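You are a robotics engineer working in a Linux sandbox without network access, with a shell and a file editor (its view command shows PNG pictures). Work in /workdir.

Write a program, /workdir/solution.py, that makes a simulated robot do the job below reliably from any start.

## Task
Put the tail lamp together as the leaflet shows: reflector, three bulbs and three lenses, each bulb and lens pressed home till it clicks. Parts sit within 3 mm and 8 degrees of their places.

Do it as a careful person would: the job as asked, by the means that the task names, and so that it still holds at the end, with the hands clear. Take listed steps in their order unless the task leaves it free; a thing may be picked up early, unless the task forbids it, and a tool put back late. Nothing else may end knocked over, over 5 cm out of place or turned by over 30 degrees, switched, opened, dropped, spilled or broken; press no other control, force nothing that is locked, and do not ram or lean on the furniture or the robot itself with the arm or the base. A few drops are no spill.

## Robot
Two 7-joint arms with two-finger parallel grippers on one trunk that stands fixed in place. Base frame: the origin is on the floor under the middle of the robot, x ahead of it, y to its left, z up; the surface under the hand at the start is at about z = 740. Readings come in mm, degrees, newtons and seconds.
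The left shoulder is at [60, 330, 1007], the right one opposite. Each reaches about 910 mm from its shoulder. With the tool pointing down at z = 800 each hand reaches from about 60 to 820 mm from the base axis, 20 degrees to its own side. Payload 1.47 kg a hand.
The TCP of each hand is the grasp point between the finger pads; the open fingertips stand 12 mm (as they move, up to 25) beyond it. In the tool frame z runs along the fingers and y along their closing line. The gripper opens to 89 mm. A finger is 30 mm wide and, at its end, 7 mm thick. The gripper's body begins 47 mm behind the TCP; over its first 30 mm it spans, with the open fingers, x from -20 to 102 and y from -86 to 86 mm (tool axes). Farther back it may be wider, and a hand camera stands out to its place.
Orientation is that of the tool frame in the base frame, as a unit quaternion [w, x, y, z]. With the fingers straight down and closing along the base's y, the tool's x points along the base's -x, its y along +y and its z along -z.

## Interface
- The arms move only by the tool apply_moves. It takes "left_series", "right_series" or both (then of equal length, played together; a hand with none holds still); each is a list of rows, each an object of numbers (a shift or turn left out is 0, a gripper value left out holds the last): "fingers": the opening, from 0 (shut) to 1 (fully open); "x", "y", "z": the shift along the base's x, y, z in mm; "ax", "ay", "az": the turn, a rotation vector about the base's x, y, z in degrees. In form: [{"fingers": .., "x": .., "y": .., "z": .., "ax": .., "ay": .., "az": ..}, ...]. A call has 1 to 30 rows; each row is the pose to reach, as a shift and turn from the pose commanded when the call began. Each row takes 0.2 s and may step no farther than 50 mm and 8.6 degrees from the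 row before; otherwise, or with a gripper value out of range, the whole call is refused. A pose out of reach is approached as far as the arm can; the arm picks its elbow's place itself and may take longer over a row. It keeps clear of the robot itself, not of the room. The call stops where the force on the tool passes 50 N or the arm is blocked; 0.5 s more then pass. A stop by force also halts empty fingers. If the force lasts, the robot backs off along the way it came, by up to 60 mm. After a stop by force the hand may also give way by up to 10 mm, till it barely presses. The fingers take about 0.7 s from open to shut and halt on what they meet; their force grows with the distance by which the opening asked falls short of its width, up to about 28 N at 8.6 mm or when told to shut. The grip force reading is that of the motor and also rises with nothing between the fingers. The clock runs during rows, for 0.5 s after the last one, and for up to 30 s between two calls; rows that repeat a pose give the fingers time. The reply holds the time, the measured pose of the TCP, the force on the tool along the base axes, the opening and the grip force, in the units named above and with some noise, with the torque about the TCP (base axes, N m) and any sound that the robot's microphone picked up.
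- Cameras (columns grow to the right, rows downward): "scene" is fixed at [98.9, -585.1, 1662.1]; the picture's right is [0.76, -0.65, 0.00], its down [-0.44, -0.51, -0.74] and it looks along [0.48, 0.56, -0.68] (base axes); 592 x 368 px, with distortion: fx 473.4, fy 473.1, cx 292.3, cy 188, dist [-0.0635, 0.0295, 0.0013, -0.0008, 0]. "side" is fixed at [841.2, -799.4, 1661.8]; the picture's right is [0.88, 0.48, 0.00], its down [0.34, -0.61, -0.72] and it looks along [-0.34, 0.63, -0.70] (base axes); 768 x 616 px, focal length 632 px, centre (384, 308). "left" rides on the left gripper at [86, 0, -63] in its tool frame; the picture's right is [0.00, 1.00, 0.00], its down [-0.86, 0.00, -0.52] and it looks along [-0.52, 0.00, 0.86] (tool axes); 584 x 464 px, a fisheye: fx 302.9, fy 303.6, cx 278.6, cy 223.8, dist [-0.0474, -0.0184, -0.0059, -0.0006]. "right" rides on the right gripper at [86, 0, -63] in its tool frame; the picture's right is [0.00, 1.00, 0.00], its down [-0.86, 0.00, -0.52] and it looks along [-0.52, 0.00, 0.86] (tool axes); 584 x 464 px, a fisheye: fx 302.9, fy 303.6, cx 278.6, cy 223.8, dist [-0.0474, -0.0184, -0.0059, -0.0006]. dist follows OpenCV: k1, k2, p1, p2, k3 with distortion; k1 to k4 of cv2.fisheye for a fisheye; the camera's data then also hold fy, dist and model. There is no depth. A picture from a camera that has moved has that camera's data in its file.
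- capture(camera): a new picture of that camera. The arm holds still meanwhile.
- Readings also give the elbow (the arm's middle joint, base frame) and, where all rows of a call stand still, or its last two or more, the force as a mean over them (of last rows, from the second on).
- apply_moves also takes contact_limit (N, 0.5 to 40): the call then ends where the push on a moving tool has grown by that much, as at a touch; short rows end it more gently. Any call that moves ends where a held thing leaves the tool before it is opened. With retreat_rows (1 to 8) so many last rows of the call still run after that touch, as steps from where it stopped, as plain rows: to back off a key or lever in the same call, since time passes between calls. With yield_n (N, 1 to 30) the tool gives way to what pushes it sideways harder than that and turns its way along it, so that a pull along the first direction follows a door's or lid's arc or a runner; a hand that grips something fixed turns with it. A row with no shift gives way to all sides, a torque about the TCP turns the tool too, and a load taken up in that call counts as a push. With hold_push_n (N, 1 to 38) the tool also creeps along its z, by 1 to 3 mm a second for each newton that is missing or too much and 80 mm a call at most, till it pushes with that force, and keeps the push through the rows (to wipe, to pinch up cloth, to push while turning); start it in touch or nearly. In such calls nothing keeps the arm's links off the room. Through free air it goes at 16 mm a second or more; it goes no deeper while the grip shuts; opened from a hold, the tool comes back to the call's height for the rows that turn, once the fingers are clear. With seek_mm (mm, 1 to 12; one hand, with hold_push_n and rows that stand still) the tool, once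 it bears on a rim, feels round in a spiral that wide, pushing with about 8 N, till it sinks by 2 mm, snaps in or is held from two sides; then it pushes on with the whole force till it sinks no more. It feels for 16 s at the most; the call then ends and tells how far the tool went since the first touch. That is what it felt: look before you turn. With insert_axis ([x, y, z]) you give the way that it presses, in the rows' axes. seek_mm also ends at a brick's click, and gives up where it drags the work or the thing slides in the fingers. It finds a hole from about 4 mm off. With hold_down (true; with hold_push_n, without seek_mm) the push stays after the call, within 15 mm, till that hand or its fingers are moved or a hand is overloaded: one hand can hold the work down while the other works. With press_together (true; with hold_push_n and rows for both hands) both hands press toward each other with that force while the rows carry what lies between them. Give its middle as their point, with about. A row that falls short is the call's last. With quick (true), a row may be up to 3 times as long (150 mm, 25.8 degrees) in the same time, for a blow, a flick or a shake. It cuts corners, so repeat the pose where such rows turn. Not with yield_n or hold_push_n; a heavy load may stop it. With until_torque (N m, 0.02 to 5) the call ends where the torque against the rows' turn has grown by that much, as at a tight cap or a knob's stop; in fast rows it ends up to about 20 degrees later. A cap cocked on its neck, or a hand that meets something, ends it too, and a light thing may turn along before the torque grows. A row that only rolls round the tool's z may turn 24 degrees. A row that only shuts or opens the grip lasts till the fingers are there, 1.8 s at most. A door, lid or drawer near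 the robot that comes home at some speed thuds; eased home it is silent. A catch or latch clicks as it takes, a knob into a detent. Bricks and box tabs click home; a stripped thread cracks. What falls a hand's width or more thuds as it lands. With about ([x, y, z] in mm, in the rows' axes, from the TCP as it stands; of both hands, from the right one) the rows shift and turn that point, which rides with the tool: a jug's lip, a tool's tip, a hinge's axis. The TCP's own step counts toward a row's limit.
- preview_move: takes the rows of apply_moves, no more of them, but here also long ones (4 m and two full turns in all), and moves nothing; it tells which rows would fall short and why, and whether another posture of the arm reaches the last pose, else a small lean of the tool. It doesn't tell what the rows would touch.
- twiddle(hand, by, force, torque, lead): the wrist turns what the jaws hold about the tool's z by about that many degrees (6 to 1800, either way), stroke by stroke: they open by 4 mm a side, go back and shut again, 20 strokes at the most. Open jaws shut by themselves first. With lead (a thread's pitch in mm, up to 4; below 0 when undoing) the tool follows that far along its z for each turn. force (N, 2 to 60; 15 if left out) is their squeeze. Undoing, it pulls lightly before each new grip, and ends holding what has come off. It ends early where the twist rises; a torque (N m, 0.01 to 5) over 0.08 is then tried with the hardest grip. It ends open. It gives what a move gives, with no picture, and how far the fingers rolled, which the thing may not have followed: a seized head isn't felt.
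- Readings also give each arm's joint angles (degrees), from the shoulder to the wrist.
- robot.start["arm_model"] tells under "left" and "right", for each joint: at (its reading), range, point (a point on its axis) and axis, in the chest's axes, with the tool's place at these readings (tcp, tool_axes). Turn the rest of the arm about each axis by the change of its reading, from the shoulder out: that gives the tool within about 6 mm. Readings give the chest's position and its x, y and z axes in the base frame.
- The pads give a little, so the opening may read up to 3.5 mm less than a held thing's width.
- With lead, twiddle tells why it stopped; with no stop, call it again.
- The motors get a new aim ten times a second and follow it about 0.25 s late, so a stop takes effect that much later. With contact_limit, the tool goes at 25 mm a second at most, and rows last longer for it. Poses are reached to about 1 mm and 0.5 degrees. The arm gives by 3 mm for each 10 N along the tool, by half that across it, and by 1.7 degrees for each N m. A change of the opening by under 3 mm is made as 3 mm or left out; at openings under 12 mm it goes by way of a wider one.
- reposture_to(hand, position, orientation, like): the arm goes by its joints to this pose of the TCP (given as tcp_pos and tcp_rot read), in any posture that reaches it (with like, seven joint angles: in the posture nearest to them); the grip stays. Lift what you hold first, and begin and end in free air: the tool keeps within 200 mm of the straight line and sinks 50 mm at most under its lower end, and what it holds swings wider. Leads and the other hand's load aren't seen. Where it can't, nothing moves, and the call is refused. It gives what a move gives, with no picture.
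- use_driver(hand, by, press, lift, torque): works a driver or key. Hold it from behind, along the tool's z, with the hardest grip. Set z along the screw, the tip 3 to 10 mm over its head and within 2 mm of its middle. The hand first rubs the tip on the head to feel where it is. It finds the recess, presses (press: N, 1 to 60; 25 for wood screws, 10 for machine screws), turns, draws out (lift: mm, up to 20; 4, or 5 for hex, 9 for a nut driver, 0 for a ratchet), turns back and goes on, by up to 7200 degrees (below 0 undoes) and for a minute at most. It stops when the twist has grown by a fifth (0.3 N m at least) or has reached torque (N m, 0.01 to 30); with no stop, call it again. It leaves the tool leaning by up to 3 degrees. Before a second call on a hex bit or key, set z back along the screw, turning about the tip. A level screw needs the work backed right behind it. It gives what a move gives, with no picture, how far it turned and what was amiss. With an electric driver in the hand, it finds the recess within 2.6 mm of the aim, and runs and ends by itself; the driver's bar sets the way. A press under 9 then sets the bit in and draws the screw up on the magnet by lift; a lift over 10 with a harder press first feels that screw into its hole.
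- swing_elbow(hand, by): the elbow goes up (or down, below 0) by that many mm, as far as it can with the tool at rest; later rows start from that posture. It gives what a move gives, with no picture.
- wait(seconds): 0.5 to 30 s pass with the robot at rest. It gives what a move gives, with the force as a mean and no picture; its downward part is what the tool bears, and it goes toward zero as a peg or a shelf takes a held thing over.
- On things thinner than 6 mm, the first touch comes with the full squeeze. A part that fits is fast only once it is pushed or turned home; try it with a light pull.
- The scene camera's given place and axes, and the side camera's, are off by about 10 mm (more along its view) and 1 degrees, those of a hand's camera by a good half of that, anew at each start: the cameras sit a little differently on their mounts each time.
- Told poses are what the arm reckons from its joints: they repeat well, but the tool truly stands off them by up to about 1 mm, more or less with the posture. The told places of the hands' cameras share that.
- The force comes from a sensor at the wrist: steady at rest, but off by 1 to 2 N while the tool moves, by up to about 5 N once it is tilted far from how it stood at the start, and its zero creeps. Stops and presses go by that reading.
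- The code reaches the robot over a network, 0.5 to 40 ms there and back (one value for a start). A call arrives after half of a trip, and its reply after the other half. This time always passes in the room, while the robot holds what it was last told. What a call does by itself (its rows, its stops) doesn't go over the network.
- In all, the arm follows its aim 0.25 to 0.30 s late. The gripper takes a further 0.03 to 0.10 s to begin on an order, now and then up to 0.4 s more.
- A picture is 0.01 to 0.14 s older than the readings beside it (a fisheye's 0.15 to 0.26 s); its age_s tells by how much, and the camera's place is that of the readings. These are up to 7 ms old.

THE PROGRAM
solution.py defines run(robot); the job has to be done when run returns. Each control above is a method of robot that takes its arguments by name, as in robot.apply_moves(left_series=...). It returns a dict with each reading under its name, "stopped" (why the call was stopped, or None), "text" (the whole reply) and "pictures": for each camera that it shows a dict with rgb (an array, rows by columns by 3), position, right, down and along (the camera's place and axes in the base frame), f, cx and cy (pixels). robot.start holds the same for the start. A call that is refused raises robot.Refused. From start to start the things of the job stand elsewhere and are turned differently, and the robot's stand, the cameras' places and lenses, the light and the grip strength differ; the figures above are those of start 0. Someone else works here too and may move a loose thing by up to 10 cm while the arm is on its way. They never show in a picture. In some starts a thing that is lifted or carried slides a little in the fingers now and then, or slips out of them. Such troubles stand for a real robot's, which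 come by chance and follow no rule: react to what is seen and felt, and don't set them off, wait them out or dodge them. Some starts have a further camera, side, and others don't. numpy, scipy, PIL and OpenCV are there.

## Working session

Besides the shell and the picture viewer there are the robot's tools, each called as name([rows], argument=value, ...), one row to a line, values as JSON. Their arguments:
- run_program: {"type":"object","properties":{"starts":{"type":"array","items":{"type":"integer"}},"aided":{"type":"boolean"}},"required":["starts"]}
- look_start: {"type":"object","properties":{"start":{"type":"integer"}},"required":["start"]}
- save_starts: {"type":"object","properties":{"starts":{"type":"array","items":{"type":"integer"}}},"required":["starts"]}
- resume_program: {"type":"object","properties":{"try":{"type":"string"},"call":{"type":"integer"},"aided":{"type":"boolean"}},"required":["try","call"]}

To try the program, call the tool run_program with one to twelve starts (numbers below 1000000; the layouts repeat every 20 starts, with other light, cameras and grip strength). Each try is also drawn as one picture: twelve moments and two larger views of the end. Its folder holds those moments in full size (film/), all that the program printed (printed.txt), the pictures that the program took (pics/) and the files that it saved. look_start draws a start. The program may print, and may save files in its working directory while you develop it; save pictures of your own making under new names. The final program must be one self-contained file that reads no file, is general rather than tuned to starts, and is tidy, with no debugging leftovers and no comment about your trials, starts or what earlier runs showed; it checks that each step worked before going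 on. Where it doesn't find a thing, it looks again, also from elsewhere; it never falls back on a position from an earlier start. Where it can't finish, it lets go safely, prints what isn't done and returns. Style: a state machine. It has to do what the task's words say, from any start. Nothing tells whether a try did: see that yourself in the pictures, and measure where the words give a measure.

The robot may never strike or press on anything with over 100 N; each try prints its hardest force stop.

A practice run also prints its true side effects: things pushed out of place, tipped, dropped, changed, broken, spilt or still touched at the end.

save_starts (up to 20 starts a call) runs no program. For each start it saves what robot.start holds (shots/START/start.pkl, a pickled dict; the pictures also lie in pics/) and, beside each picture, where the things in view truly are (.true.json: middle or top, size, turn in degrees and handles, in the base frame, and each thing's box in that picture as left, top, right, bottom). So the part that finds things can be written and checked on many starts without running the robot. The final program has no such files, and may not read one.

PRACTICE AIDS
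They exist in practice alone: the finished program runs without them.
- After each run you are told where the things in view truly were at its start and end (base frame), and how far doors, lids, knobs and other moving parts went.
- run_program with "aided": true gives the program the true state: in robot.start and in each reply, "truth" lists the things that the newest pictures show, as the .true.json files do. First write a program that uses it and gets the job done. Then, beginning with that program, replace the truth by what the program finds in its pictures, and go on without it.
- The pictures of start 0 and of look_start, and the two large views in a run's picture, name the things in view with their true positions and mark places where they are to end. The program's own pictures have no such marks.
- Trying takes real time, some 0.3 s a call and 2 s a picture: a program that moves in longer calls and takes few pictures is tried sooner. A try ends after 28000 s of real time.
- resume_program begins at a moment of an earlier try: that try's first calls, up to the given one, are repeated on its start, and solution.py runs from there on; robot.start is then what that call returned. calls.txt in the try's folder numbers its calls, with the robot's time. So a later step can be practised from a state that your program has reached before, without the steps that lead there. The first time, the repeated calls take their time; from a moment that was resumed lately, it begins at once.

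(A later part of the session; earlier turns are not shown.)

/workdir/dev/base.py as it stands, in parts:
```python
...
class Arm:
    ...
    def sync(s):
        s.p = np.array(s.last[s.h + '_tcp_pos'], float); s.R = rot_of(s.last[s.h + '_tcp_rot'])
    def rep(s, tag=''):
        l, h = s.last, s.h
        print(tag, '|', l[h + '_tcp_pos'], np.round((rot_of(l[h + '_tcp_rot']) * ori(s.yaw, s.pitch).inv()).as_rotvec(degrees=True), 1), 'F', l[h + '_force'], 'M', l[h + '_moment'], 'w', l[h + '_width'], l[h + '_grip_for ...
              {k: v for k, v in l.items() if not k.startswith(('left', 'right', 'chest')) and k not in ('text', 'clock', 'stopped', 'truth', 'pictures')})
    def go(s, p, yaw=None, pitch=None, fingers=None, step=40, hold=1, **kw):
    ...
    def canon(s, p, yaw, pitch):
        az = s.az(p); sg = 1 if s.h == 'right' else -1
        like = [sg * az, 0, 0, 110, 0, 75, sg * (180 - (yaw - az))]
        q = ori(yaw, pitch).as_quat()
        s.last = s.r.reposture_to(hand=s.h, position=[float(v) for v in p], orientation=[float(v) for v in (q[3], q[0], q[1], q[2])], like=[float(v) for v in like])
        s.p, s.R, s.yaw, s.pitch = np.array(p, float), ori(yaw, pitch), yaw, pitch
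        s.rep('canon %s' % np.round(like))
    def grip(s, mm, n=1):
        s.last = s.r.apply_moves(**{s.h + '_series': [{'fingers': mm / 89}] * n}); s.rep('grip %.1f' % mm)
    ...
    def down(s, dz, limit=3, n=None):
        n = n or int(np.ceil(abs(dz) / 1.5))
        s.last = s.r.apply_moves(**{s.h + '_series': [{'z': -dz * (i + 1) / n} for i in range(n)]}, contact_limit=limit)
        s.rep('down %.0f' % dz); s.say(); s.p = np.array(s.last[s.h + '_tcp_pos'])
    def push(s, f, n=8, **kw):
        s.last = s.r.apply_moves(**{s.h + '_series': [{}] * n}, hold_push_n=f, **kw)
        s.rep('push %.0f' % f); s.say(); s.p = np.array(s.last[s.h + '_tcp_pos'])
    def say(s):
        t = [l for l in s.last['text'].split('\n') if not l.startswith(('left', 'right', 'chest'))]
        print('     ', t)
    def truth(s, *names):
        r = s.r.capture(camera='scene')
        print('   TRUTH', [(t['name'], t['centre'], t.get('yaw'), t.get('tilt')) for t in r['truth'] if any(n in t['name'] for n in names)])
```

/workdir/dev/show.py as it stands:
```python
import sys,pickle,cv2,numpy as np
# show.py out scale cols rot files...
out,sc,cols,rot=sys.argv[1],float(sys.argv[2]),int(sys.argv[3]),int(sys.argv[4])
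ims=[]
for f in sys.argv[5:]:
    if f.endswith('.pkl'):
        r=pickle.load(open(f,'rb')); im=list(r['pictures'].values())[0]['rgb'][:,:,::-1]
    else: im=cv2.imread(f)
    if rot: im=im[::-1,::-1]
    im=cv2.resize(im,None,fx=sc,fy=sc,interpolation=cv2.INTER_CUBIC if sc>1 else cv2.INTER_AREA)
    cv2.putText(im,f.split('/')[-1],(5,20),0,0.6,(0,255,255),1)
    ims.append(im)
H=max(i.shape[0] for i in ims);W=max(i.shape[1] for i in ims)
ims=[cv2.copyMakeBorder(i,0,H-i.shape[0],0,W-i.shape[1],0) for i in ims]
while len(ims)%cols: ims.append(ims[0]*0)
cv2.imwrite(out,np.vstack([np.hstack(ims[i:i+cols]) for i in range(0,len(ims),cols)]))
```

run_program(starts=[0], aided=true)

```text
start 0: the program ran to its end; ended at 112 s after 97 calls; force stops 0; side effects: none; picture: runs/005_start0/film.png
truly, at the start (base frame, mm): reflector bowl middle [594.0, 38.0, 748.0], turned -175.0 degrees; stop lamp bulb middle [656.0, -214.0, 758.0], turned 91.0 degrees; tail lamp lens middle [686.0, 278.0, 765.0], turned 72.0 degrees; indicator bulb middle [548.0, 71.0, 755.0], turned 94.0 degrees; indicator bulb middle [701.0, -158.0, 755.0], turned 4.0 degrees; indicator lens middle [771.0, -104.0, 765.0], turned 17.0 degrees; indicator lens middle [780.0, -236.0, 765.0], turned 130.0 degrees; bulb holder middle [585.0, -120.0, 748.0], turned -90.0 degrees
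truly, at the end (base frame, mm): reflector bowl middle [690.0, 49.0, 794.0], turned -175.0 degrees; stop lamp bulb middle [656.0, -214.0, 758.0], turned 91.0 degrees; tail lamp lens middle [690.0, 50.0, 805.0], turned 90.0 degrees; indicator bulb middle [690.0, 150.0, 803.0], turned 90.0 degrees; indicator bulb middle [701.0, -158.0, 755.0], turned 4.0 degrees; indicator lens middle [771.0, -104.0, 765.0], turned 17.0 degrees; indicator lens middle [780.0, -236.0, 765.0], turned 130.0 degrees; bulb holder middle [585.0, -120.0, 748.0], turned -90.0 degrees; lamp leaflet middle [976.0, 22.0, 873.0], turned -103.0 degrees
| [688.7, 49.1, 899.7] [ 0.   0.2 -0.4] F [-0.1, 0.4, -0.3] M [-0.06, -0.02, 0.01] w 54.0 27.8 None {}
go [689.1  49.4 836. ] 90 0 | [688.8, 49.6, 835.6] [-0.2  0.  -0.1] F [-0.1, 0.3, -0.4] M [-0.03, -0.02, 0.01] w 54.0 28.3 None {}
fine | [688.9, 49.7, 835.8] [-0.1  0.1 -0.1] F [0.0, 0.4, -0.2] M [-0.05, 0.0, 0.01] w 54.0 27.2 None {}
fine | [689.8, 49.1, 836.6] [-0.1  0.1 -0.1] F [0.0, 0.2, -0.3] M [-0.02, 0.0, 0.01] w 54.0 27.4 None {}
down 15 | [689.1, 49.3, 826.3] [-0.1  0.1 -0.1] F [0.2, 0.5, 0.5] M [-0.08, 0.02, 0.02] w 54.0 27.8 stopped in row 9 (left hand): the force on the tool changed by as much as was asked; the commanded pose now lies on the row's line, as far along as the tool got {'stopped in row 9 (left hand)': "the force on the tool changed by as much as was asked; the commanded pose now lies on the row's line, as far along as the tool got"}
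      ['clock: 93.1', "stopped in row 9 (left hand): the force on the tool changed by as much as was asked; the commanded pose now lies on the row's line, as far along as the tool got"]
   TRUTH [('tail lamp lens', [690.0, 49.0, 806.0], 90.0, 0)]
push 4 | [689.4, 49.3, 826.3] [-0.1  0.1 -0.1] F [-0.8, 0.9, 3.3] M [-0.02, 0.09, 0.01] w 54.0 27.5 None {}
      ['clock: 95.4']
push 8 | [689.6, 49.2, 826.2] [-0.1  0.1 -0.1] F [-3.3, 2.1, 7.1] M [0.01, 0.16, 0.01] w 54.0 28.7 None {}
      ['clock: 97.5']
push 12 | [689.6, 49.2, 826.1] [-0.1  0.1 -0.1] F [-5.6, 3.0, 11.1] M [0.05, 0.23, 0.01] w 54.0 27.9 None {}
      ['clock: 99.7']
push 16 | [689.7, 49.0, 826.2] [-0.1  0.1 -0.1] F [-7.7, 4.0, 15.0] M [0.09, 0.33, 0.01] w 54.0 27.9 None {}
      ['clock: 101.9']
push 20 | [689.7, 49.0, 826.1] [-0.1  0.1 -0.1] F [-9.8, 5.1, 18.9] M [0.11, 0.45, 0.01] w 54.0 27.7 None {}
      ['clock: 104.0']
push 25 | [689.8, 49.0, 826.0] [ 0.   0.2 -0.2] F [-12.4, 6.1, 24.1] M [0.21, 0.59, 0.02] w 54.0 27.5 None {}
      ['clock: 106.2']
push 30 | [689.4, 49.4, 824.6] [-0.2  0.  -0.2] F [-16.2, 7.8, 28.8] M [0.13, 0.54, 0.02] w 54.0 27.7 None {'heard': 'snap'}
      ['clock: 108.3', 'heard: snap']
   TRUTH [('tail lamp lens', [690.0, 50.0, 805.0], 90.0, 0)]
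grip 89.0 | [689.3, 49.4, 824.6] [-0.2  0.  -0.2] F [0.0, 0.1, 0.2] M [-0.01, 0.02, 0.01] w 88.8 0.0 None {}
go [689.1  49.4 900. ] 90 0 | [689.4, 49.2, 878.8] [-0.3  0.  -0.2] F [0.0, 0.3, 0.3] M [-0.03, 0.01, 0.0] w 88.8 0.0 None {}
   !! ["left joints allow a turn about the tool's z of: [110.0, -260.0]"]
   TRUTH [('tail lamp lens', [690.0, 50.0, 805.0], 90.0, 0)]
```

```bash
cd /workdir; d=$(ls -d runs/* | tail -1); echo $d; cut -c1-260 $d/printed.txt | sed 's/M \[[^]]*\]//; s/None {}//' | grep -v "^go"
```

```text
runs/005_start0
canon [  18.    0.    0.  110.    0.   75. -152.] | [449.7, 199.9, 999.5] [-0.   0.2  0.1] F [-0.2, -0.1, 0.3]  w 88.8 0.1 
down 30 | [560.2, 180.4, 752.1] [ 0.  -0.1  0.2] F [0.1, -0.1, 0.7]  w 88.8 0.1 stopped in row 18 (left hand): the force on the tool changed by as much as was asked; the commanded pose now lies on the row's line, as far along as the tool go
      ['clock: 9.6', "stopped in row 18 (left hand): the force on the tool changed by as much as was asked; the commanded pose now lies on the row's line, as far along as the tool got"]
down 30 | [559.9, 179.5, 758.3] [ 0.  -0.1  0.3] F [0.1, 0.3, 0.7]  w 70.0 0.4 stopped in row 14 (left hand): the force on the tool changed by as much as was asked; the commanded pose now lies on the row's line, as far along as the tool go
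      ['clock: 14.5', "stopped in row 14 (left hand): the force on the tool changed by as much as was asked; the commanded pose now lies on the row's line, as far along as the tool got"]
down 30 | [560.2, 180.3, 761.8] [0.  0.  0.2] F [0.1, -0.1, 0.6]  w 54.0 0.0 stopped in row 11 (left hand): the force on the tool changed by as much as was asked; the commanded pose now lies on the row's line, as far along as the tool got {'
      ['clock: 18.8', "stopped in row 11 (left hand): the force on the tool changed by as much as was asked; the commanded pose now lies on the row's line, as far along as the tool got"]
down 30 | [559.9, 179.9, 763.4] [0.  0.  0.2] F [0.1, -0.1, 0.5]  w 44.0 0.1 stopped in row 10 (left hand): the force on the tool changed by as much as was asked; the commanded pose now lies on the row's line, as far along as the tool got {'s
      ['clock: 22.9', "stopped in row 10 (left hand): the force on the tool changed by as much as was asked; the commanded pose now lies on the row's line, as far along as the tool got"]
down 30 | [560.0, 179.3, 764.4] [0.  0.  0.2] F [0.0, -0.4, 0.5]  w 30.0 0.1 stopped in row 9 (left hand): the force on the tool changed by as much as was asked; the commanded pose now lies on the row's line, as far along as the tool got {'s
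      ['clock: 26.8', "stopped in row 9 (left hand): the force on the tool changed by as much as was asked; the commanded pose now lies on the row's line, as far along as the tool got"]
down 30 | [560.1, 180.6, 764.8] [0.  0.1 0.2] F [-0.3, 0.0, 0.7]  w 14.8 0.0 stopped in row 9 (left hand): the force on the tool changed by as much as was asked; the commanded pose now lies on the row's line, as far along as the tool got {
      ['clock: 30.9', "stopped in row 9 (left hand): the force on the tool changed by as much as was asked; the commanded pose now lies on the row's line, as far along as the tool got"]
down 30 | [560.2, 180.1, 763.8] [0.  0.1 0.2] F [0.0, -0.1, 0.5]  w 0.0 22.6 stopped in row 9 (left hand): the force on the tool changed by as much as was asked; the commanded pose now lies on the row's line, as far along as the tool got {
      ['clock: 34.9', "stopped in row 9 (left hand): the force on the tool changed by as much as was asked; the commanded pose now lies on the row's line, as far along as the tool got"]
grip 0.0 | [593.2, 38.2, 765.5] [-0.1  0.2 -0.1] F [-0.1, 0.2, 0.3]  w 43.6 27.9 
fine | [690.0, 49.4, 826.1] [ 0.  -0.2  0. ] F [-0.3, 0.1, -0.2]  w 43.6 27.5 
fine | [689.1, 48.6, 826.2] [ 0.  -0.2  0. ] F [-0.1, -0.1, -0.1]  w 43.6 27.8 
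down 22 | [688.7, 49.2, 811.4] [ 0.  -0.2  0. ] F [-0.1, 0.2, 0.6]  w 43.6 27.5 stopped in row 13 (left hand): the force on the tool changed by as much as was asked; the commanded pose now lies on the row's line, as far along as the tool 
      ['clock: 50.0', "stopped in row 13 (left hand): the force on the tool changed by as much as was asked; the commanded pose now lies on the row's line, as far along as the tool got"]
grip 58.0 | [688.7, 49.2, 811.4] [ 0.  -0.2  0. ] F [0.0, 0.1, 0.2]  w 57.6 0.0 
   TRUTH [('reflector bowl', [690.0, 49.0, 794.0], -175.0, 0)]
grip 0.0 | [548.3, 71.1, 775.4] [-0.1  0.2 -0.2] F [-0.1, 0.4, 0.1]  w 14.8 28.1 
   TRUTH [('indicator bulb', [547.0, 71.0, 831.0], 94.0, 0), ('indicator bulb', [701.0, -158.0, 755.0], 4.0, 0)]
fine | [689.5, 149.3, 834.1] [ 0.2 -0.1  0.1] F [0.1, 0.3, 0.1]  w 14.8 28.3 
fine | [688.0, 149.2, 834.9] [ 0.2 -0.1  0.1] F [-0.2, 0.2, 0.1]  w 14.8 28.0 
down 15 | [688.2, 148.9, 831.0] [ 0.2 -0.1  0.1] F [-0.2, 0.3, 0.5]  w 14.8 27.8 stopped in row 6 (left hand): the force on the tool changed by as much as was asked; the commanded pose now lies on the row's line, as far along as the tool 
      ['clock: 64.0', "stopped in row 6 (left hand): the force on the tool changed by as much as was asked; the commanded pose now lies on the row's line, as far along as the tool got"]
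   TRUTH [('indicator bulb', [688.0, 149.0, 812.0], 90.0, 0), ('indicator bulb', [701.0, -158.0, 755.0], 4.0, 0)]
push 4 | [689.9, 149.4, 823.4] [ 0.2 -0.5  0.1] F [3.2, 0.3, 1.1]  w 14.8 28.1 
      ['clock: 66.3']
push 8 | [690.1, 149.0, 823.2] [ 0.2 -0.5  0.1] F [-0.9, 1.4, 8.6]  w 14.8 28.1 
      ['clock: 68.4']
push 12 | [690.4, 148.9, 823.1] [ 0.1 -0.6  0.1] F [-1.6, 1.5, 12.2]  w 14.8 28.0 
      ['clock: 70.6']
push 16 | [690.0, 149.2, 821.8] [ 0.1 -0.5  0. ] F [-4.0, 2.4, 15.6]  w 14.8 27.8 None {'heard': 'snap'}
      ['clock: 72.8', 'heard: snap']
push 20 | [690.1, 149.2, 821.5] [ 0.1 -0.5  0.1] F [-7.8, 3.8, 20.2]  w 14.8 27.9 
      ['clock: 74.9']
   TRUTH [('indicator bulb', [690.0, 150.0, 803.0], 90.0, 0), ('indicator bulb', [701.0, -158.0, 755.0], 4.0, 0)]
grip 35.0 | [690.0, 149.2, 821.3] [ 0.1 -0.5  0.1] F [0.1, 0.3, 0.2]  w 34.4 0.0 
   !! ["left joints allow a turn about the tool's z of: [20.0, -360.0]"]
   TRUTH [('indicator bulb', [690.0, 150.0, 803.0], 90.0, 0), ('indicator bulb', [701.0, -158.0, 755.0], 4.0, 0)]
grip 0.0 | [685.5, 277.8, 784.9] [-0.1  0.2 -0.1] F [-0.3, 0.4, 0.3]  w 54.0 27.3 
fine | [688.9, 49.7, 835.8] [-0.1  0.1 -0.1] F [0.0, 0.4, -0.2]  w 54.0 27.2 
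fine | [689.8, 49.1, 836.6] [-0.1  0.1 -0.1] F [0.0, 0.2, -0.3]  w 54.0 27.4 
down 15 | [689.1, 49.3, 826.3] [-0.1  0.1 -0.1] F [0.2, 0.5, 0.5]  w 54.0 27.8 stopped in row 9 (left hand): the force on the tool changed by as much as was asked; the commanded pose now lies on the row's line, as far along as the tool got
      ['clock: 93.1', "stopped in row 9 (left hand): the force on the tool changed by as much as was asked; the commanded pose now lies on the row's line, as far along as the tool got"]
   TRUTH [('tail lamp lens', [690.0, 49.0, 806.0], 90.0, 0)]
push 4 | [689.4, 49.3, 826.3] [-0.1  0.1 -0.1] F [-0.8, 0.9, 3.3]  w 54.0 27.5 
      ['clock: 95.4']
push 8 | [689.6, 49.2, 826.2] [-0.1  0.1 -0.1] F [-3.3, 2.1, 7.1]  w 54.0 28.7 
      ['clock: 97.5']
push 12 | [689.6, 49.2, 826.1] [-0.1  0.1 -0.1] F [-5.6, 3.0, 11.1]  w 54.0 27.9 
      ['clock: 99.7']
push 16 | [689.7, 49.0, 826.2] [-0.1  0.1 -0.1] F [-7.7, 4.0, 15.0]  w 54.0 27.9 
      ['clock: 101.9']
push 20 | [689.7, 49.0, 826.1] [-0.1  0.1 -0.1] F [-9.8, 5.1, 18.9]  w 54.0 27.7 
      ['clock: 104.0']
push 25 | [689.8, 49.0, 826.0] [ 0.   0.2 -0.2] F [-12.4, 6.1, 24.1]  w 54.0 27.5 
      ['clock: 106.2']
push 30 | [689.4, 49.4, 824.6] [-0.2  0.  -0.2] F [-16.2, 7.8, 28.8]  w 54.0 27.7 None {'heard': 'snap'}
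      ['clock: 108.3', 'heard: snap']
   TRUTH [('tail lamp lens', [690.0, 50.0, 805.0], 90.0, 0)]
grip 89.0 | [689.3, 49.4, 824.6] [-0.2  0.  -0.2] F [0.0, 0.1, 0.2]  w 88.8 0.0 
   !! ["left joints allow a turn about the tool's z of: [110.0, -260.0]"]
   TRUTH [('tail lamp lens', [690.0, 50.0, 805.0], 90.0, 0)]
```

```bash
cd /workdir && d=runs/005_start0; cut -c1-160 $d/printed.txt | sed 's/M \[[^]]*\]//; s/None {}//' | grep  "^go" | tail -22; tail -12 $d/calls.txt; python3 dev/show.py pics/v1.png 1.1 3 1 $d/{r1,r3,r5,b1,b2,b3,b6,l1,l3}.pkl
```

```text
go [560. 180. 775.] 0 0 | [559.6, 179.8, 775.2] [0.  0.  0.2] F [0.0, 0.0, 0.1]  w 30.0 0.0 
go [560. 180. 775.] 0 0 | [559.9, 180.5, 774.9] [0.  0.  0.2] F [-0.2, 0.1, 0.2]  w 14.8 0.0 
go [560. 180. 775.] 0 0 | [560.2, 180.1, 775.0] [0.  0.1 0.2] F [-0.1, -0.2, 0.1]  w 0.0 22.0 
go [560. 180. 850.] 0 0 | [559.8, 179.8, 850.3] [0.  0.1 0.2] F [-0.1, 0.0, 0.1]  w 0.0 22.7 
go [594.  38. 850.] 0 0 | [593.3, 37.9, 849.8] [-0.1  0.2 -0.1] F [-0.1, -0.1, 0.1]  w 60.4 0.1 
go [594.  38. 765.] 0 0 | [593.1, 38.2, 765.1] [-0.1  0.2 -0.1] F [-0.1, 0.3, 0.3]  w 60.4 0.0 
go [594.  38. 850.] 0 0 | [593.0, 37.0, 850.5] [-0.1  0.1 -0.1] F [-0.2, -0.1, -0.4]  w 43.6 27.9 
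go [689.1  49.4 850. ] 0 0 | [688.4, 49.9, 849.4] [ 0.1 -0.2  0. ] F [-0.2, 0.3, -0.2]  w 43.6 27.5 
go [689.1  49.4 826. ] 0 0 | [688.0, 49.5, 825.5] [ 0.  -0.2  0. ] F [-0.1, -0.1, -0.2]  w 43.6 27.8 
go [689.1  49.4 860. ] 0 0 | [688.8, 49.7, 860.2] [ 0.  -0.2  0. ] F [-0.1, -0.1, 0.2]  w 57.6 0.1 
go [548.  71. 860.] 4 0 | [548.1, 71.4, 859.9] [-0.1  0.2 -0.1] F [0.0, 0.7, -0.1]  w 34.8 0.1 
go [548.  71. 775.] 4 0 | [548.2, 70.7, 774.1] [-0.   0.3 -0.2] F [0.2, 0.2, -0.1]  w 34.8 0.0 
go [548.  71. 850.] 4 0 | [547.8, 70.7, 850.1] [-0.   0.1 -0.2] F [0.0, 0.0, 0.0]  w 14.8 27.1 
go [689.1 149.2 850. ] 0 0 | [688.9, 149.5, 849.8] [ 0.2 -0.1  0.1] F [-0.2, 0.3, -0.2]  w 14.8 27.8 
go [689.1 149.2 835. ] 0 0 | [689.6, 149.3, 835.6] [ 0.2 -0.2  0.1] F [0.0, 0.1, 0.2]  w 14.8 28.1 
go [689.1 149.2 880. ] 0 0 | [687.7, 148.9, 867.0] [ 0.  -0.1  0.1] F [0.8, 0.0, 0.2]  w 34.4 0.0 
go [686. 278. 880.] 72 0 | [685.9, 278.0, 879.7] [-0.3  0.1  0. ] F [0.0, 0.4, 0.2]  w 88.8 0.1 
go [686. 278. 785.] 72 0 | [685.6, 277.8, 784.9] [-0.1  0.2 -0.1] F [-0.4, 0.4, 0.3]  w 88.8 0.1 
go [686. 278. 900.] 72 0 | [685.2, 277.9, 900.1] [-0.1  0.2 -0.1] F [0.0, 0.2, -0.5]  w 54.0 27.3 
go [689.1  49.4 900. ] 90 0 | [688.7, 49.1, 899.7] [ 0.   0.2 -0.4] F [-0.1, 0.4, -0.3]  w 54.0 27.8 
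go [689.1  49.4 836. ] 90 0 | [688.8, 49.6, 835.6] [-0.2  0.  -0.1] F [-0.1, 0.3, -0.4]  w 54.0 28.3 
go [689.1  49.4 900. ] 90 0 | [689.4, 49.2, 878.8] [-0.3  0.  -0.2] F [0.0, 0.3, 0.3]  w 88.8 0.0 
86 97.5 s apply_moves
87 99.7 s apply_moves
88 101.9 s apply_moves
89 104.0 s apply_moves
90 106.2 s apply_moves
91 108.3 s apply_moves
92 108.4 s capture
93 108.4 s capture
94 110.5 s apply_moves
95 111.8 s apply_moves
96 111.8 s capture
97 111.8 s capture
```

View /workdir/pics/v1.png

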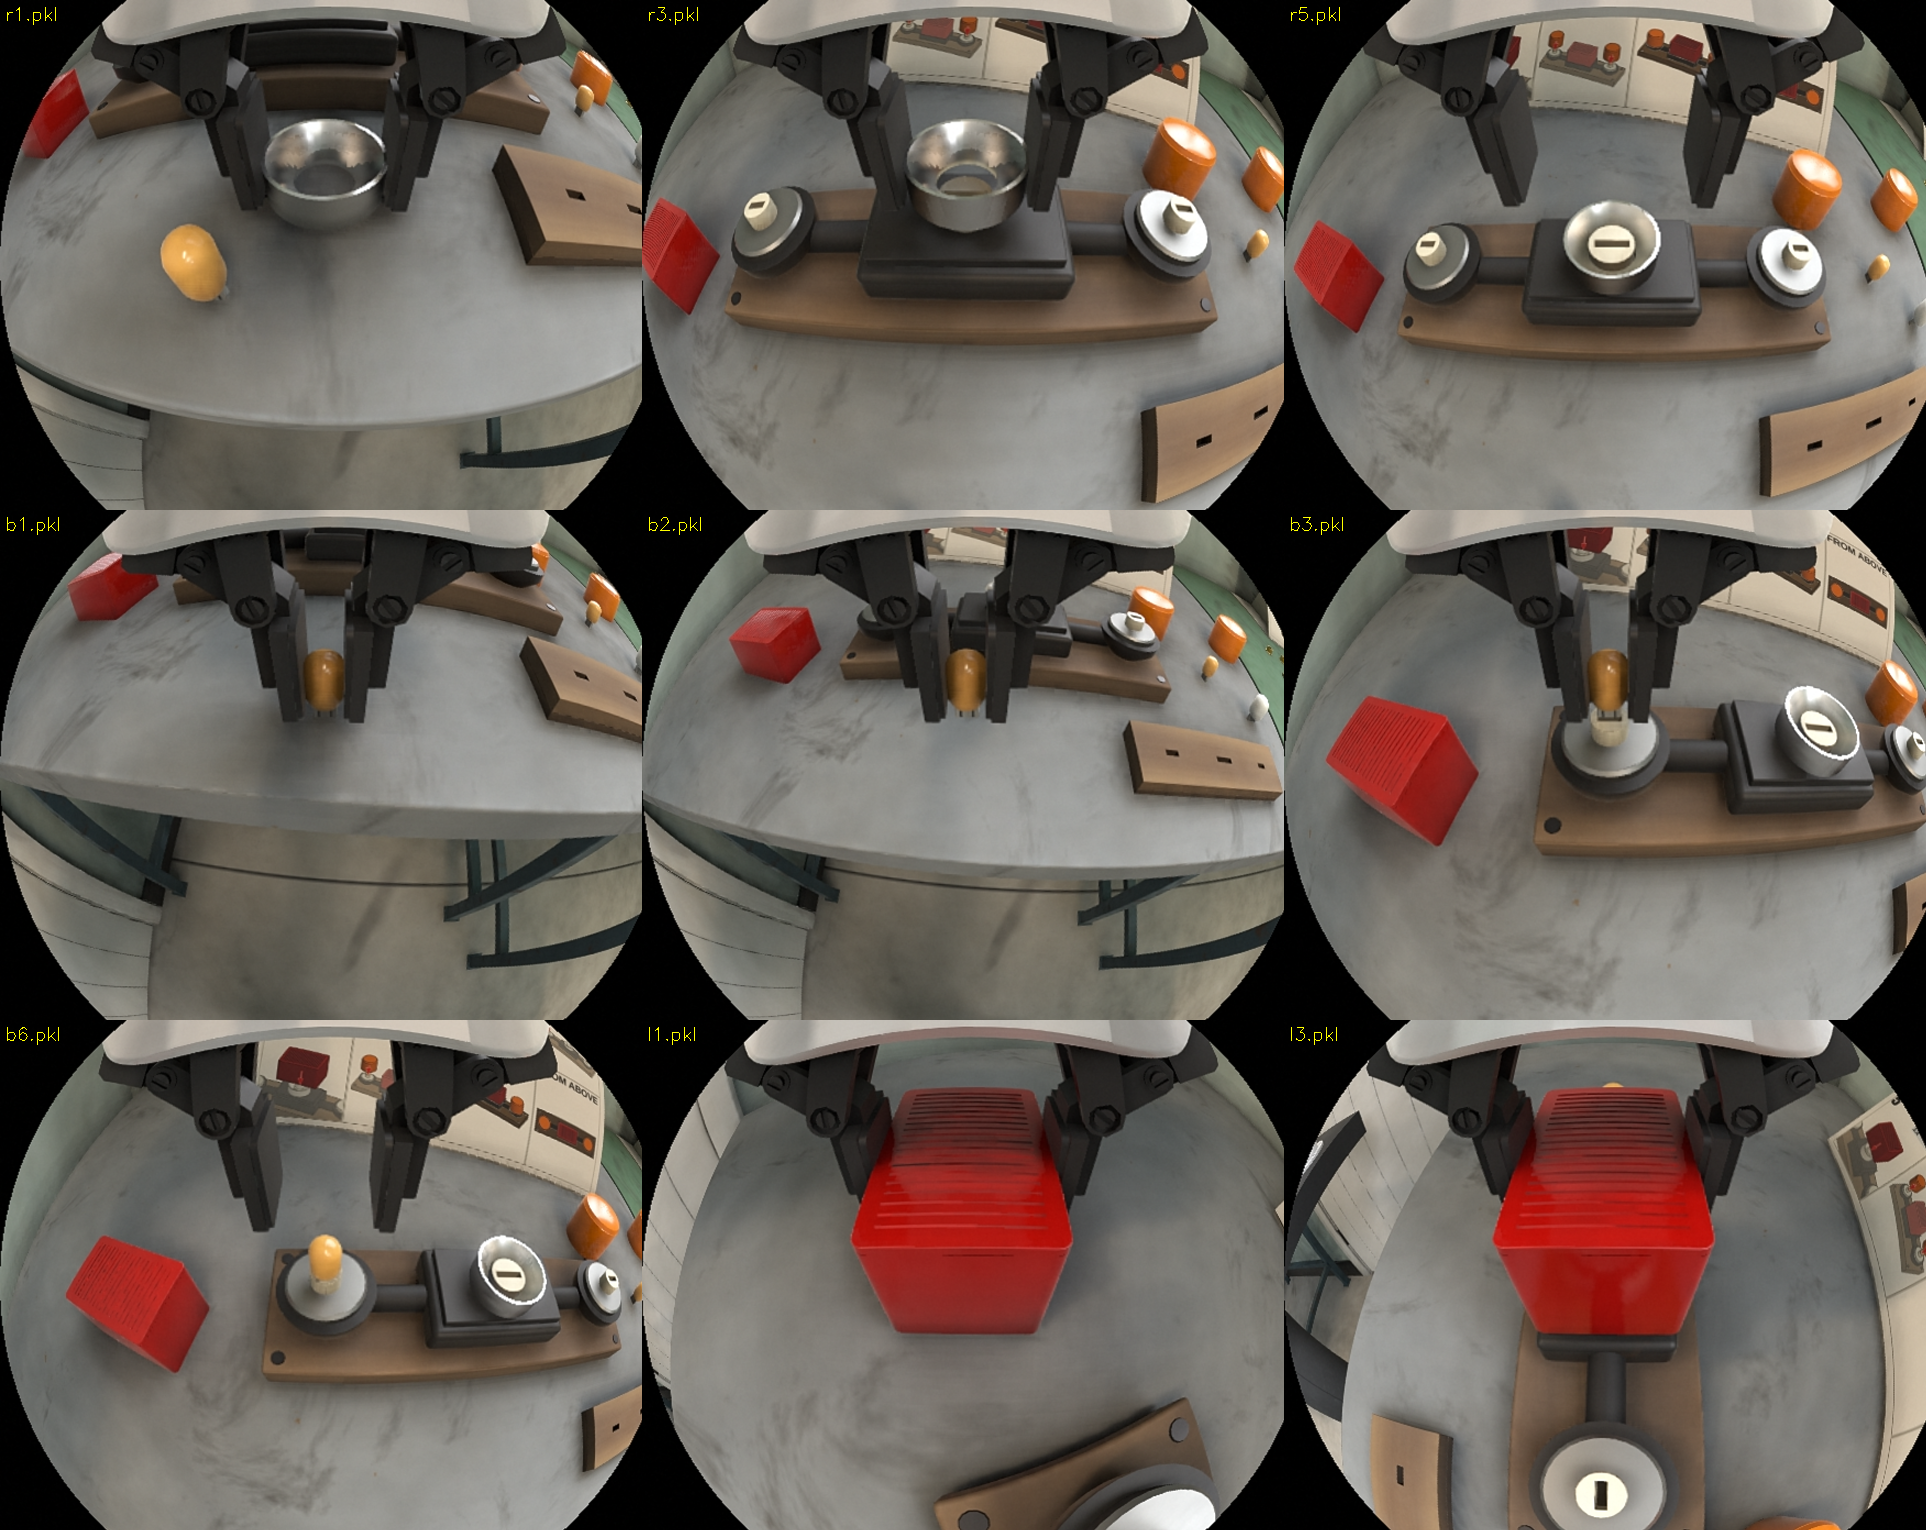

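```bash
cd /workdir && python3 - <<'E'
s=open('dev/base.py').read()
s=s.replace("""l['stopped'],
              {k: v for k, v in l.items() if not k.startswith(('left', 'right', 'chest')) and k not in ('text', 'clock', 'stopped', 'truth', 'pictures')})""","""str(l['stopped'])[:18], l.get('heard', ''))""")
s=s.replace("""if not l.startswith(('left', 'right', 'chest'))]
        print('     ', t)""","""if not l.startswith(('left', 'right', 'chest', 'clock', 'heard')) and 'changed by as much' not in l]
        if t: print('     ', t)""")
s+='''
    def rel(s, rows, tag='rel', **kw):
        s.last = s.r.apply_moves(**{s.h + '_series': rows}, **kw); s.rep(tag); s.say()
    def to(s, p, yaw=None, pitch=None, **kw):
        s.go(p, yaw, pitch, **kw)
        if np.linalg.norm(np.array(p) - s.last[s.h + '_tcp_pos']) > 1.5:
            s.sync(); s.go(p, yaw, pitch)
'''
open('dev/base.py','w').write(s)
E
cat > dev/ex1.py <<'E'
def run(robot):
    L = Arm(robot, 'left')
    L.canon([450, 200, 1000], 10, 0)
    L.go([689, 149, 860], 0, 0)
    for i in range(4): L.rel([{}] * 2, 'zero')
    for i in range(3): L.last = robot.wait(seconds=.5); L.rep('wait')
    for i in range(6): L.rel([{'x': .3}] * 2, 'x+.3')
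    for i in range(4): L.rel([{'z': -1}] * 2, 'z-1')
    for i in range(4): L.rel([{'z': -.5}, {'z': -1}], 'z-1 cl', contact_limit=5)
    L.sync()
    L.go([548, 71, 860], 4, 0, fingers=35 / 89)
    L.go([548, 71, 775])
    L.grip(0)
    L.go([548, 71, 850])
    L.go([690, 149.5, 850], 0, 0)
    for dx, dy, a in ((0, 0, 0), (1, 0, 0), (2, 0, 0), (-2, 0, 0), (3, 0, 0), (-3, 0, 0), (0, 1.5, 0), (0, -2.5, 0), (0, 0, 6), (0, 0, 12), (0, 0, 18), (0, 0, 25), (0, 0, 35)):
        print('---', dx, dy, a)
        L.to([690 + dx, 149.5 + dy, 836], a, 0)
        L.down(14, 2.5); L.push(4, 6)
        L.truth('indicator bulb')
        L.go(L.p + [0, 0, 20])
    L.to([690, 149.5, 836], 0, 0)
    L.down(14, 2.5)
    L.push(6, yield_n=1); L.push(10, yield_n=1); L.push(14, yield_n=1); L.push(18, yield_n=1)
    L.last = robot.wait(seconds=1); L.rep('wait')
    L.rel([{}] * 2, 'zero')
    L.grip(35)
    L.rel([{}] * 2, 'zero')
    L.rel([{'z': 3}] * 2, 'up3')
    L.rel([{'z': 30}] * 2, 'up30')
    L.truth('indicator bulb')
E
cat dev/base.py dev/ex1.py > solution.py; cat > dev/last.sh <<'E'
d=$(ls -d /workdir/runs/* | tail -1); echo $d; cut -c1-${1:-200} $d/printed.txt
E
chmod +x dev/last.sh
```

```text
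(no output)
```

run_program(starts=[0], aided=true)

```text
start 0: the program ran to its end; ended at 136 s after 117 calls; force stops 0; side effects: none; picture: runs/006_start0/film.png
truly, at the start (base frame, mm): reflector bowl middle [594.0, 38.0, 748.0], turned -175.0 degrees; stop lamp bulb middle [656.0, -214.0, 758.0], turned 91.0 degrees; tail lamp lens middle [686.0, 278.0, 765.0], turned 72.0 degrees; indicator bulb middle [548.0, 71.0, 755.0], turned 94.0 degrees; indicator bulb middle [701.0, -158.0, 755.0], turned 4.0 degrees; indicator lens middle [771.0, -104.0, 765.0], turned 17.0 degrees; indicator lens middle [780.0, -236.0, 765.0], turned 130.0 degrees; bulb holder middle [585.0, -120.0, 748.0], turned -90.0 degrees
truly, at the end (base frame, mm): reflector bowl middle [594.0, 38.0, 748.0], turned -175.0 degrees; stop lamp bulb middle [656.0, -214.0, 758.0], turned 91.0 degrees; tail lamp lens middle [686.0, 278.0, 765.0], turned 72.0 degrees; indicator bulb middle [690.0, 150.0, 803.0], turned 89.0 degrees; indicator bulb middle [701.0, -158.0, 755.0], turned 4.0 degrees; indicator lens middle [771.0, -104.0, 765.0], turned 17.0 degrees; indicator lens middle [780.0, -236.0, 765.0], turned 130.0 degrees; bulb holder middle [585.0, -120.0, 748.0], turned -90.0 degrees; lamp leaflet middle [976.0, 22.0, 873.0], turned -103.0 degrees
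or bulb', [691.0, 149.0, 811.0], 115.0, 2), ('indicator bulb', [701.0, -158.0, 755.0], 4.0, 0)]
go [691.  149.1 851.7] 25 0 | [690.4, 149.1, 849.2] [-0.1 -0.1 -0. ] F [0.0, 0.2, 0.2] M [-0.03, 0.01, 0.0] w 14.8 27.8 None 
--- 0 0 35
go [690.  149.5 836. ] 35 0 | [688.8, 150.1, 833.3] [-0.1 -0.   0.2] F [0.0, 0.3, 0.1] M [-0.03, 0.0, 0.01] w 14.8 27.8 None 
go [690.  149.5 836. ] 35 0 | [690.2, 149.2, 836.3] [-0.1 -0.   0.2] F [0.1, 0.4, 0.2] M [-0.05, 0.02, 0.01] w 14.8 27.6 None 
down 14 | [690.7, 148.9, 831.9] [-0.1 -0.   0.2] F [-0.3, 0.0, 0.6] M [0.02, -0.02, 0.01] w 14.8 28.5 stopped in row 6 ( 
push 4 | [691.1, 148.8, 831.8] [-0.1 -0.3  0.2] F [-0.2, -0.2, 3.9] M [-0.01, -0.03, 0.01] w 14.8 27.9 None 
   TRUTH [('indicator bulb', [691.0, 148.0, 811.0], 125.0, 2), ('indicator bulb', [701.0, -158.0, 755.0], 4.0, 0)]
go [691.1 148.8 851.8] 35 0 | [690.3, 149.6, 849.1] [-0.1 -0.   0.2] F [0.0, -0.1, 0.5] M [0.02, 0.01, 0.0] w 14.8 28.0 None 
go [690.  149.5 836. ] 0 0 | [689.5, 150.0, 833.2] [0.  0.  0.3] F [0.1, 0.4, 0.1] M [-0.05, 0.03, 0.01] w 14.8 27.7 None 
go [690.  149.5 836. ] 0 0 | [690.3, 149.1, 835.7] [ 0.   0.  -0.2] F [0.2, 0.5, -0.1] M [-0.06, 0.04, 0.01] w 14.8 27.1 None 
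down 14 | [690.6, 149.2, 824.2] [ 0.   0.  -0.2] F [0.4, 0.2, 0.9] M [-0.04, 0.01, 0.01] w 14.8 27.7 stopped in row 10  
push 6 | [690.7, 149.2, 824.0] [-0.1 -0.2 -0.2] F [-1.0, 0.4, 5.8] M [-0.04, 0.08, 0.01] w 14.8 28.2 None 
push 10 | [690.5, 149.2, 823.8] [-0.1 -0.5 -0.2] F [-1.0, 0.7, 9.8] M [-0.02, 0.1, 0.02] w 14.8 28.3 None 
push 14 | [690.2, 149.4, 822.6] [-0.2 -0.6 -0.2] F [-2.3, 0.5, 14.7] M [0.02, 0.13, 0.01] w 14.8 28.0 None snap
push 18 | [690.0, 149.5, 822.7] [-0.3 -1.1 -0.2] F [0.3, -0.1, 16.7] M [0.01, 0.09, 0.04] w 14.8 27.5 None 
wait | [690.0, 149.5, 822.6] [-0.3 -1.1 -0.2] F [0.3, 0.0, 16.9] M [0.0, 0.09, 0.03] w 14.8 28.3 None 
zero | [690.0, 149.5, 822.6] [-0.3 -1.1 -0.2] F [0.1, -0.2, 16.9] M [0.02, 0.06, 0.04] w 14.8 27.7 None 
grip 35.0 | [690.0, 149.5, 822.6] [-0.3 -1.  -0.2] F [-0.1, 0.0, 0.3] M [0.01, -0.01, 0.01] w 34.8 0.0 None 
zero | [690.0, 149.4, 822.7] [-0.3 -1.  -0.2] F [0.0, 0.1, 0.4] M [0.0, 0.02, 0.01] w 34.8 0.0 None 
up3 | [684.7, 150.8, 810.4] [ 0.   0.1 -0.2] F [-0.3, 0.1, 0.2] M [0.01, -0.04, 0.0] w 34.8 0.1 None 
up30 | [685.4, 150.3, 841.1] [ 0.   0.  -0.2] F [0.0, 0.4, 0.2] M [-0.04, 0.01, 0.01] w 34.8 0.0 None 
   TRUTH [('indicator bulb', [690.0, 150.0, 803.0], 89.0, 0), ('indicator bulb', [701.0, -158.0, 755.0], 4.0, 0)]
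```

```bash
cd /workdir && dev/last.sh | sed 's/M \[[^]]*\]//; s/None//; s/, (.indicator bulb., .701.*//' | awk '/^go/ && seen {n++; if (prev !~ /^---/) next} /^---/ {seen=1} {print; prev=$0}'
```

```text
/workdir/runs/006_start0
canon [  18.    0.    0.  110.    0.   75. -152.] | [449.7, 199.9, 999.5] [-0.   0.2  0.1] F [-0.2, -0.1, 0.3]  w 88.8 0.1  
go [689. 149. 860.] 0 0 | [688.7, 149.0, 859.8] [ 0.   0.3 -0.1] F [0.2, 0.0, 0.4]  w 88.8 0.1  
zero | [688.6, 149.2, 859.6] [ 0.   0.3 -0.1] F [0.2, 0.1, 0.2]  w 88.8 0.0  
zero | [688.6, 149.2, 859.6] [ 0.   0.3 -0.1] F [0.0, 0.1, 0.2]  w 88.8 0.0  
zero | [688.6, 149.2, 859.6] [ 0.   0.3 -0.1] F [0.2, 0.1, 0.1]  w 88.8 0.1  
zero | [688.6, 149.2, 859.6] [ 0.   0.2 -0.1] F [0.2, 0.1, 0.3]  w 88.8 0.1  
wait | [688.6, 149.2, 859.6] [ 0.   0.2 -0.1] F [0.1, -0.1, 0.4]  w 88.8 0.0  
wait | [688.6, 149.2, 859.6] [ 0.   0.3 -0.1] F [0.0, 0.0, 0.2]  w 88.8 0.1  
wait | [688.6, 149.2, 859.6] [ 0.   0.3 -0.1] F [0.1, 0.0, 0.2]  w 88.8 0.1  
x+.3 | [689.2, 148.4, 859.8] [ 0.   0.2 -0.1] F [0.1, -0.1, 0.1]  w 88.8 0.1  
x+.3 | [689.2, 148.5, 859.8] [ 0.   0.2 -0.1] F [0.1, -0.1, 0.0]  w 88.8 0.0  
x+.3 | [689.9, 149.3, 859.7] [ 0.   0.3 -0.1] F [0.2, 0.0, 0.1]  w 88.8 0.1  
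x+.3 | [689.9, 149.2, 859.8] [ 0.   0.2 -0.1] F [0.1, 0.1, 0.1]  w 88.8 0.1  
x+.3 | [690.3, 149.0, 859.8] [ 0.   0.2 -0.1] F [0.0, 0.0, 0.1]  w 88.8 0.2  
x+.3 | [690.3, 149.0, 859.9] [ 0.   0.2 -0.1] F [0.0, -0.2, 0.1]  w 88.8 0.0  
z-1 | [690.4, 149.1, 858.7] [ 0.1  0.3 -0.1] F [0.0, 0.1, 0.1]  w 88.8 0.0  
z-1 | [690.6, 149.0, 857.7] [ 0.1  0.3 -0.1] F [0.1, 0.0, 0.2]  w 88.8 0.1  
z-1 | [690.5, 148.9, 856.6] [ 0.1  0.3 -0.1] F [0.2, -0.1, 0.1]  w 88.8 0.0  
z-1 | [690.6, 149.0, 855.5] [ 0.1  0.3 -0.1] F [0.0, -0.2, 0.2]  w 88.8 0.1  
z-1 cl | [690.5, 149.1, 854.6] [ 0.1  0.3 -0.1] F [0.1, 0.0, 0.3]  w 88.8 0.0  
z-1 cl | [690.8, 148.8, 853.8] [ 0.   0.3 -0.1] F [0.0, 0.1, 0.0]  w 88.8 0.0  
z-1 cl | [690.5, 149.2, 852.9] [ 0.   0.3 -0.1] F [0.0, 0.0, 0.2]  w 88.8 0.0  
z-1 cl | [690.5, 149.0, 851.5] [ 0.   0.3 -0.1] F [0.0, 0.1, 0.2]  w 88.8 0.1  
go [548.  71. 860.] 4 0 | [547.6, 70.7, 860.7] [-0.1 -0.5  0.1] F [0.0, 0.1, -0.1]  w 34.8 0.2  
go [548.  71. 775.] 4 0 | [548.1, 71.0, 774.8] [-0.1 -0.5  0.1] F [0.0, 0.2, 0.2]  w 34.8 0.1  
grip 0.0 | [548.1, 71.0, 775.7] [-0.1 -0.5  0.1] F [0.2, -0.1, 1.0]  w 14.8 27.6  
go [548.  71. 850.] 4 0 | [548.6, 71.1, 850.8] [-0.1 -0.5  0.1] F [0.0, -0.1, 0.1]  w 14.8 27.4  
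go [690.  149.5 850. ] 0 0 | [690.3, 149.7, 850.7] [ 0.  -0.2  0.3] F [-0.2, 0.1, -0.2]  w 14.8 28.0  
--- 0 0 0
go [690.  149.5 836. ] 0 0 | [690.6, 149.5, 836.5] [ 0.  -0.2  0.3] F [0.0, -0.2, 0.2]  w 14.8 27.7  
down 14 | [690.8, 149.3, 824.0] [ 0.  -0.2  0.3] F [-0.1, -0.1, 0.8]  w 14.8 27.9 stopped in row 10  
push 4 | [690.9, 149.3, 824.0] [-0.1 -0.3  0.3] F [0.4, -0.4, 2.7]  w 14.8 28.0  
   TRUTH [('indicator bulb', [690.0, 150.0, 804.0], 90.0, 0)
--- 1 0 0
go [691.  149.5 836. ] 0 0 | [689.8, 150.0, 833.4] [ 0.  -0.2  0.3] F [-0.2, 0.1, 0.1]  w 14.8 28.3  
down 14 | [690.8, 149.6, 826.4] [ 0.  -0.1 -0.2] F [-0.8, 0.0, 0.0]  w 14.8 28.0 stopped in row 9 ( 
push 4 | [691.0, 149.2, 823.9] [-0.1  0.  -0.2] F [-3.7, -0.3, 3.5]  w 14.8 27.9  
   TRUTH [('indicator bulb', [690.0, 150.0, 804.0], 89.0, 0)
--- 2 0 0
go [692.  149.5 836. ] 0 0 | [693.1, 149.7, 833.2] [ 0.  -0.2 -0.2] F [-0.2, -0.1, 0.1]  w 14.8 27.8  
down 14 | [691.2, 149.6, 830.4] [ 0.  -0.2 -0.2] F [-0.3, 0.0, 0.2]  w 14.8 27.9 stopped in row 6 ( 
push 4 | [691.1, 149.1, 823.8] [ 0.   0.1 -0.2] F [-4.2, 0.2, 4.6]  w 14.8 27.2  
   TRUTH [('indicator bulb', [690.0, 149.0, 804.0], 89.0, 0)
--- -2 0 0
go [688.  149.5 836. ] 0 0 | [688.4, 150.2, 833.7] [ 0.   0.  -0.2] F [-0.1, 0.2, 0.2]  w 14.8 28.1  
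down 14 | [688.3, 148.9, 831.8] [0.  0.  0.3] F [-0.1, 0.1, 0.3]  w 14.8 28.1 stopped in row 5 ( 
push 4 | [688.7, 148.7, 831.8] [ 0.  -0.2  0.3] F [0.4, 0.3, 3.9]  w 14.8 27.5  
   TRUTH [('indicator bulb', [688.0, 149.0, 812.0], 90.0, 0)
   !! ["left joints allow a turn about the tool's z of: [20.0, -360.0]"]
--- 3 0 0
go [693.  149.5 836. ] 0 0 | [693.6, 149.5, 836.1] [ 0.   0.  -0.2] F [0.0, 0.2, -0.2]  w 14.8 27.9  
down 14 | [694.3, 149.6, 831.6] [ 0.   0.  -0.2] F [-0.1, 0.0, 0.6]  w 14.8 27.6 stopped in row 6 ( 
push 4 | [694.5, 149.8, 831.6] [ 0.  -0.1 -0.2] F [-0.7, 0.3, 4.5]  w 14.8 28.8  
   TRUTH [('indicator bulb', [694.0, 150.0, 812.0], 89.0, 0)
--- -3 0 0
go [687.  149.5 836. ] 0 0 | [685.9, 150.0, 833.8] [ 0.   0.  -0.2] F [-0.4, 0.1, 0.0]  w 14.8 27.9  
down 14 | [687.6, 148.9, 831.7] [ 0.   0.  -0.2] F [-0.2, 0.6, 0.7]  w 14.8 27.8 stopped in row 6 ( 
push 4 | [687.8, 148.8, 831.7] [-0.1 -0.2 -0.2] F [-0.5, 0.1, 4.2]  w 14.8 28.0  
   TRUTH [('indicator bulb', [687.0, 149.0, 812.0], 89.0, 0)
--- 0 1.5 0
go [690. 151. 836.] 0 0 | [689.1, 151.5, 833.5] [ 0.   0.  -0.2] F [-0.1, 0.2, 0.1]  w 14.8 27.4  
down 14 | [690.3, 149.7, 830.1] [0.  0.  0.3] F [0.1, -0.4, 0.3]  w 14.8 28.3 stopped in row 7 ( 
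push 4 | [690.5, 149.8, 824.1] [-0.2  0.   0.3] F [0.3, -2.4, 1.9]  w 14.8 28.0  
   TRUTH [('indicator bulb', [690.0, 150.0, 804.0], 90.0, 0)
--- 0 -2.5 0
go [690. 147. 836.] 0 0 | [689.6, 147.7, 835.0] [0.  0.  0.2] F [0.0, 0.6, 0.1]  w 14.8 27.7  
down 14 | [690.4, 148.9, 828.7] [0.  0.  0.2] F [0.6, 0.5, 0.1]  w 14.8 27.6 stopped in row 7 ( 
push 4 | [690.3, 148.8, 823.9] [ 0.1 -0.1  0.2] F [-0.1, 2.7, 4.7]  w 14.8 28.1  
   TRUTH [('indicator bulb', [690.0, 149.0, 804.0], 90.0, 1)
--- 0 0 6
go [690.  149.5 836. ] 6 0 | [689.3, 148.9, 833.1] [0.  0.  0.3] F [-0.2, 0.1, 0.4]  w 14.8 27.7  
down 14 | [690.1, 149.6, 830.1] [0.  0.  0.2] F [0.2, 0.2, 0.5]  w 14.8 28.1 stopped in row 7 ( 
push 4 | [690.1, 149.6, 830.1] [0.  0.  0.2] F [-1.4, 0.7, 3.6]  w 14.8 28.0  
   TRUTH [('indicator bulb', [690.0, 150.0, 810.0], 96.0, 2)
--- 0 0 12
go [690.  149.5 836. ] 12 0 | [690.2, 149.3, 833.5] [ 0.   0.  -0.1] F [-0.2, 0.2, 0.1]  w 14.8 27.5  
down 14 | [690.2, 149.3, 830.9] [-0.   0.1 -0.1] F [0.2, 0.2, 0.4]  w 14.8 27.7 stopped in row 7 ( 
push 4 | [690.2, 149.2, 830.9] [-0.   0.1 -0.1] F [-1.3, 0.8, 3.5]  w 14.8 27.8  
   TRUTH [('indicator bulb', [690.0, 149.0, 811.0], 102.0, 2)
--- 0 0 18
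go [690.  149.5 836. ] 18 0 | [689.2, 149.6, 833.4] [-0.   0.1 -0.1] F [0.0, 0.3, 0.2]  w 14.8 27.8  
down 14 | [690.8, 149.4, 831.6] [-0.   0.1 -0.1] F [-0.2, 0.3, 0.8]  w 14.8 27.8 stopped in row 6 ( 
push 4 | [691.2, 149.4, 831.6] [-0.2 -0.1 -0.1] F [0.2, -0.1, 3.8]  w 14.8 28.0  
   TRUTH [('indicator bulb', [691.0, 149.0, 811.0], 108.0, 2)
--- 0 0 25
go [690.  149.5 836. ] 25 0 | [689.0, 149.6, 833.6] [ 0.  0. -0.] F [-0.1, 0.4, 0.1]  w 14.8 28.1  
down 14 | [690.7, 149.6, 831.7] [ 0.  0. -0.] F [-0.2, 0.4, 0.7]  w 14.8 28.1 stopped in row 6 ( 
push 4 | [691.0, 149.1, 831.7] [-0.1 -0.1 -0. ] F [-1.0, 0.6, 4.4]  w 14.8 28.2  
   TRUTH [('indicator bulb', [691.0, 149.0, 811.0], 115.0, 2)
--- 0 0 35
go [690.  149.5 836. ] 35 0 | [688.8, 150.1, 833.3] [-0.1 -0.   0.2] F [0.0, 0.3, 0.1]  w 14.8 27.8  
down 14 | [690.7, 148.9, 831.9] [-0.1 -0.   0.2] F [-0.3, 0.0, 0.6]  w 14.8 28.5 stopped in row 6 ( 
push 4 | [691.1, 148.8, 831.8] [-0.1 -0.3  0.2] F [-0.2, -0.2, 3.9]  w 14.8 27.9  
   TRUTH [('indicator bulb', [691.0, 148.0, 811.0], 125.0, 2)
down 14 | [690.6, 149.2, 824.2] [ 0.   0.  -0.2] F [0.4, 0.2, 0.9]  w 14.8 27.7 stopped in row 10  
push 6 | [690.7, 149.2, 824.0] [-0.1 -0.2 -0.2] F [-1.0, 0.4, 5.8]  w 14.8 28.2  
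push 10 | [690.5, 149.2, 823.8] [-0.1 -0.5 -0.2] F [-1.0, 0.7, 9.8]  w 14.8 28.3  
push 14 | [690.2, 149.4, 822.6] [-0.2 -0.6 -0.2] F [-2.3, 0.5, 14.7]  w 14.8 28.0  snap
push 18 | [690.0, 149.5, 822.7] [-0.3 -1.1 -0.2] F [0.3, -0.1, 16.7]  w 14.8 27.5  
wait | [690.0, 149.5, 822.6] [-0.3 -1.1 -0.2] F [0.3, 0.0, 16.9]  w 14.8 28.3  
zero | [690.0, 149.5, 822.6] [-0.3 -1.1 -0.2] F [0.1, -0.2, 16.9]  w 14.8 27.7  
grip 35.0 | [690.0, 149.5, 822.6] [-0.3 -1.  -0.2] F [-0.1, 0.0, 0.3]  w 34.8 0.0  
zero | [690.0, 149.4, 822.7] [-0.3 -1.  -0.2] F [0.0, 0.1, 0.4]  w 34.8 0.0  
up3 | [684.7, 150.8, 810.4] [ 0.   0.1 -0.2] F [-0.3, 0.1, 0.2]  w 34.8 0.1  
up30 | [685.4, 150.3, 841.1] [ 0.   0.  -0.2] F [0.0, 0.4, 0.2]  w 34.8 0.0  
   TRUTH [('indicator bulb', [690.0, 150.0, 803.0], 89.0, 0)
```

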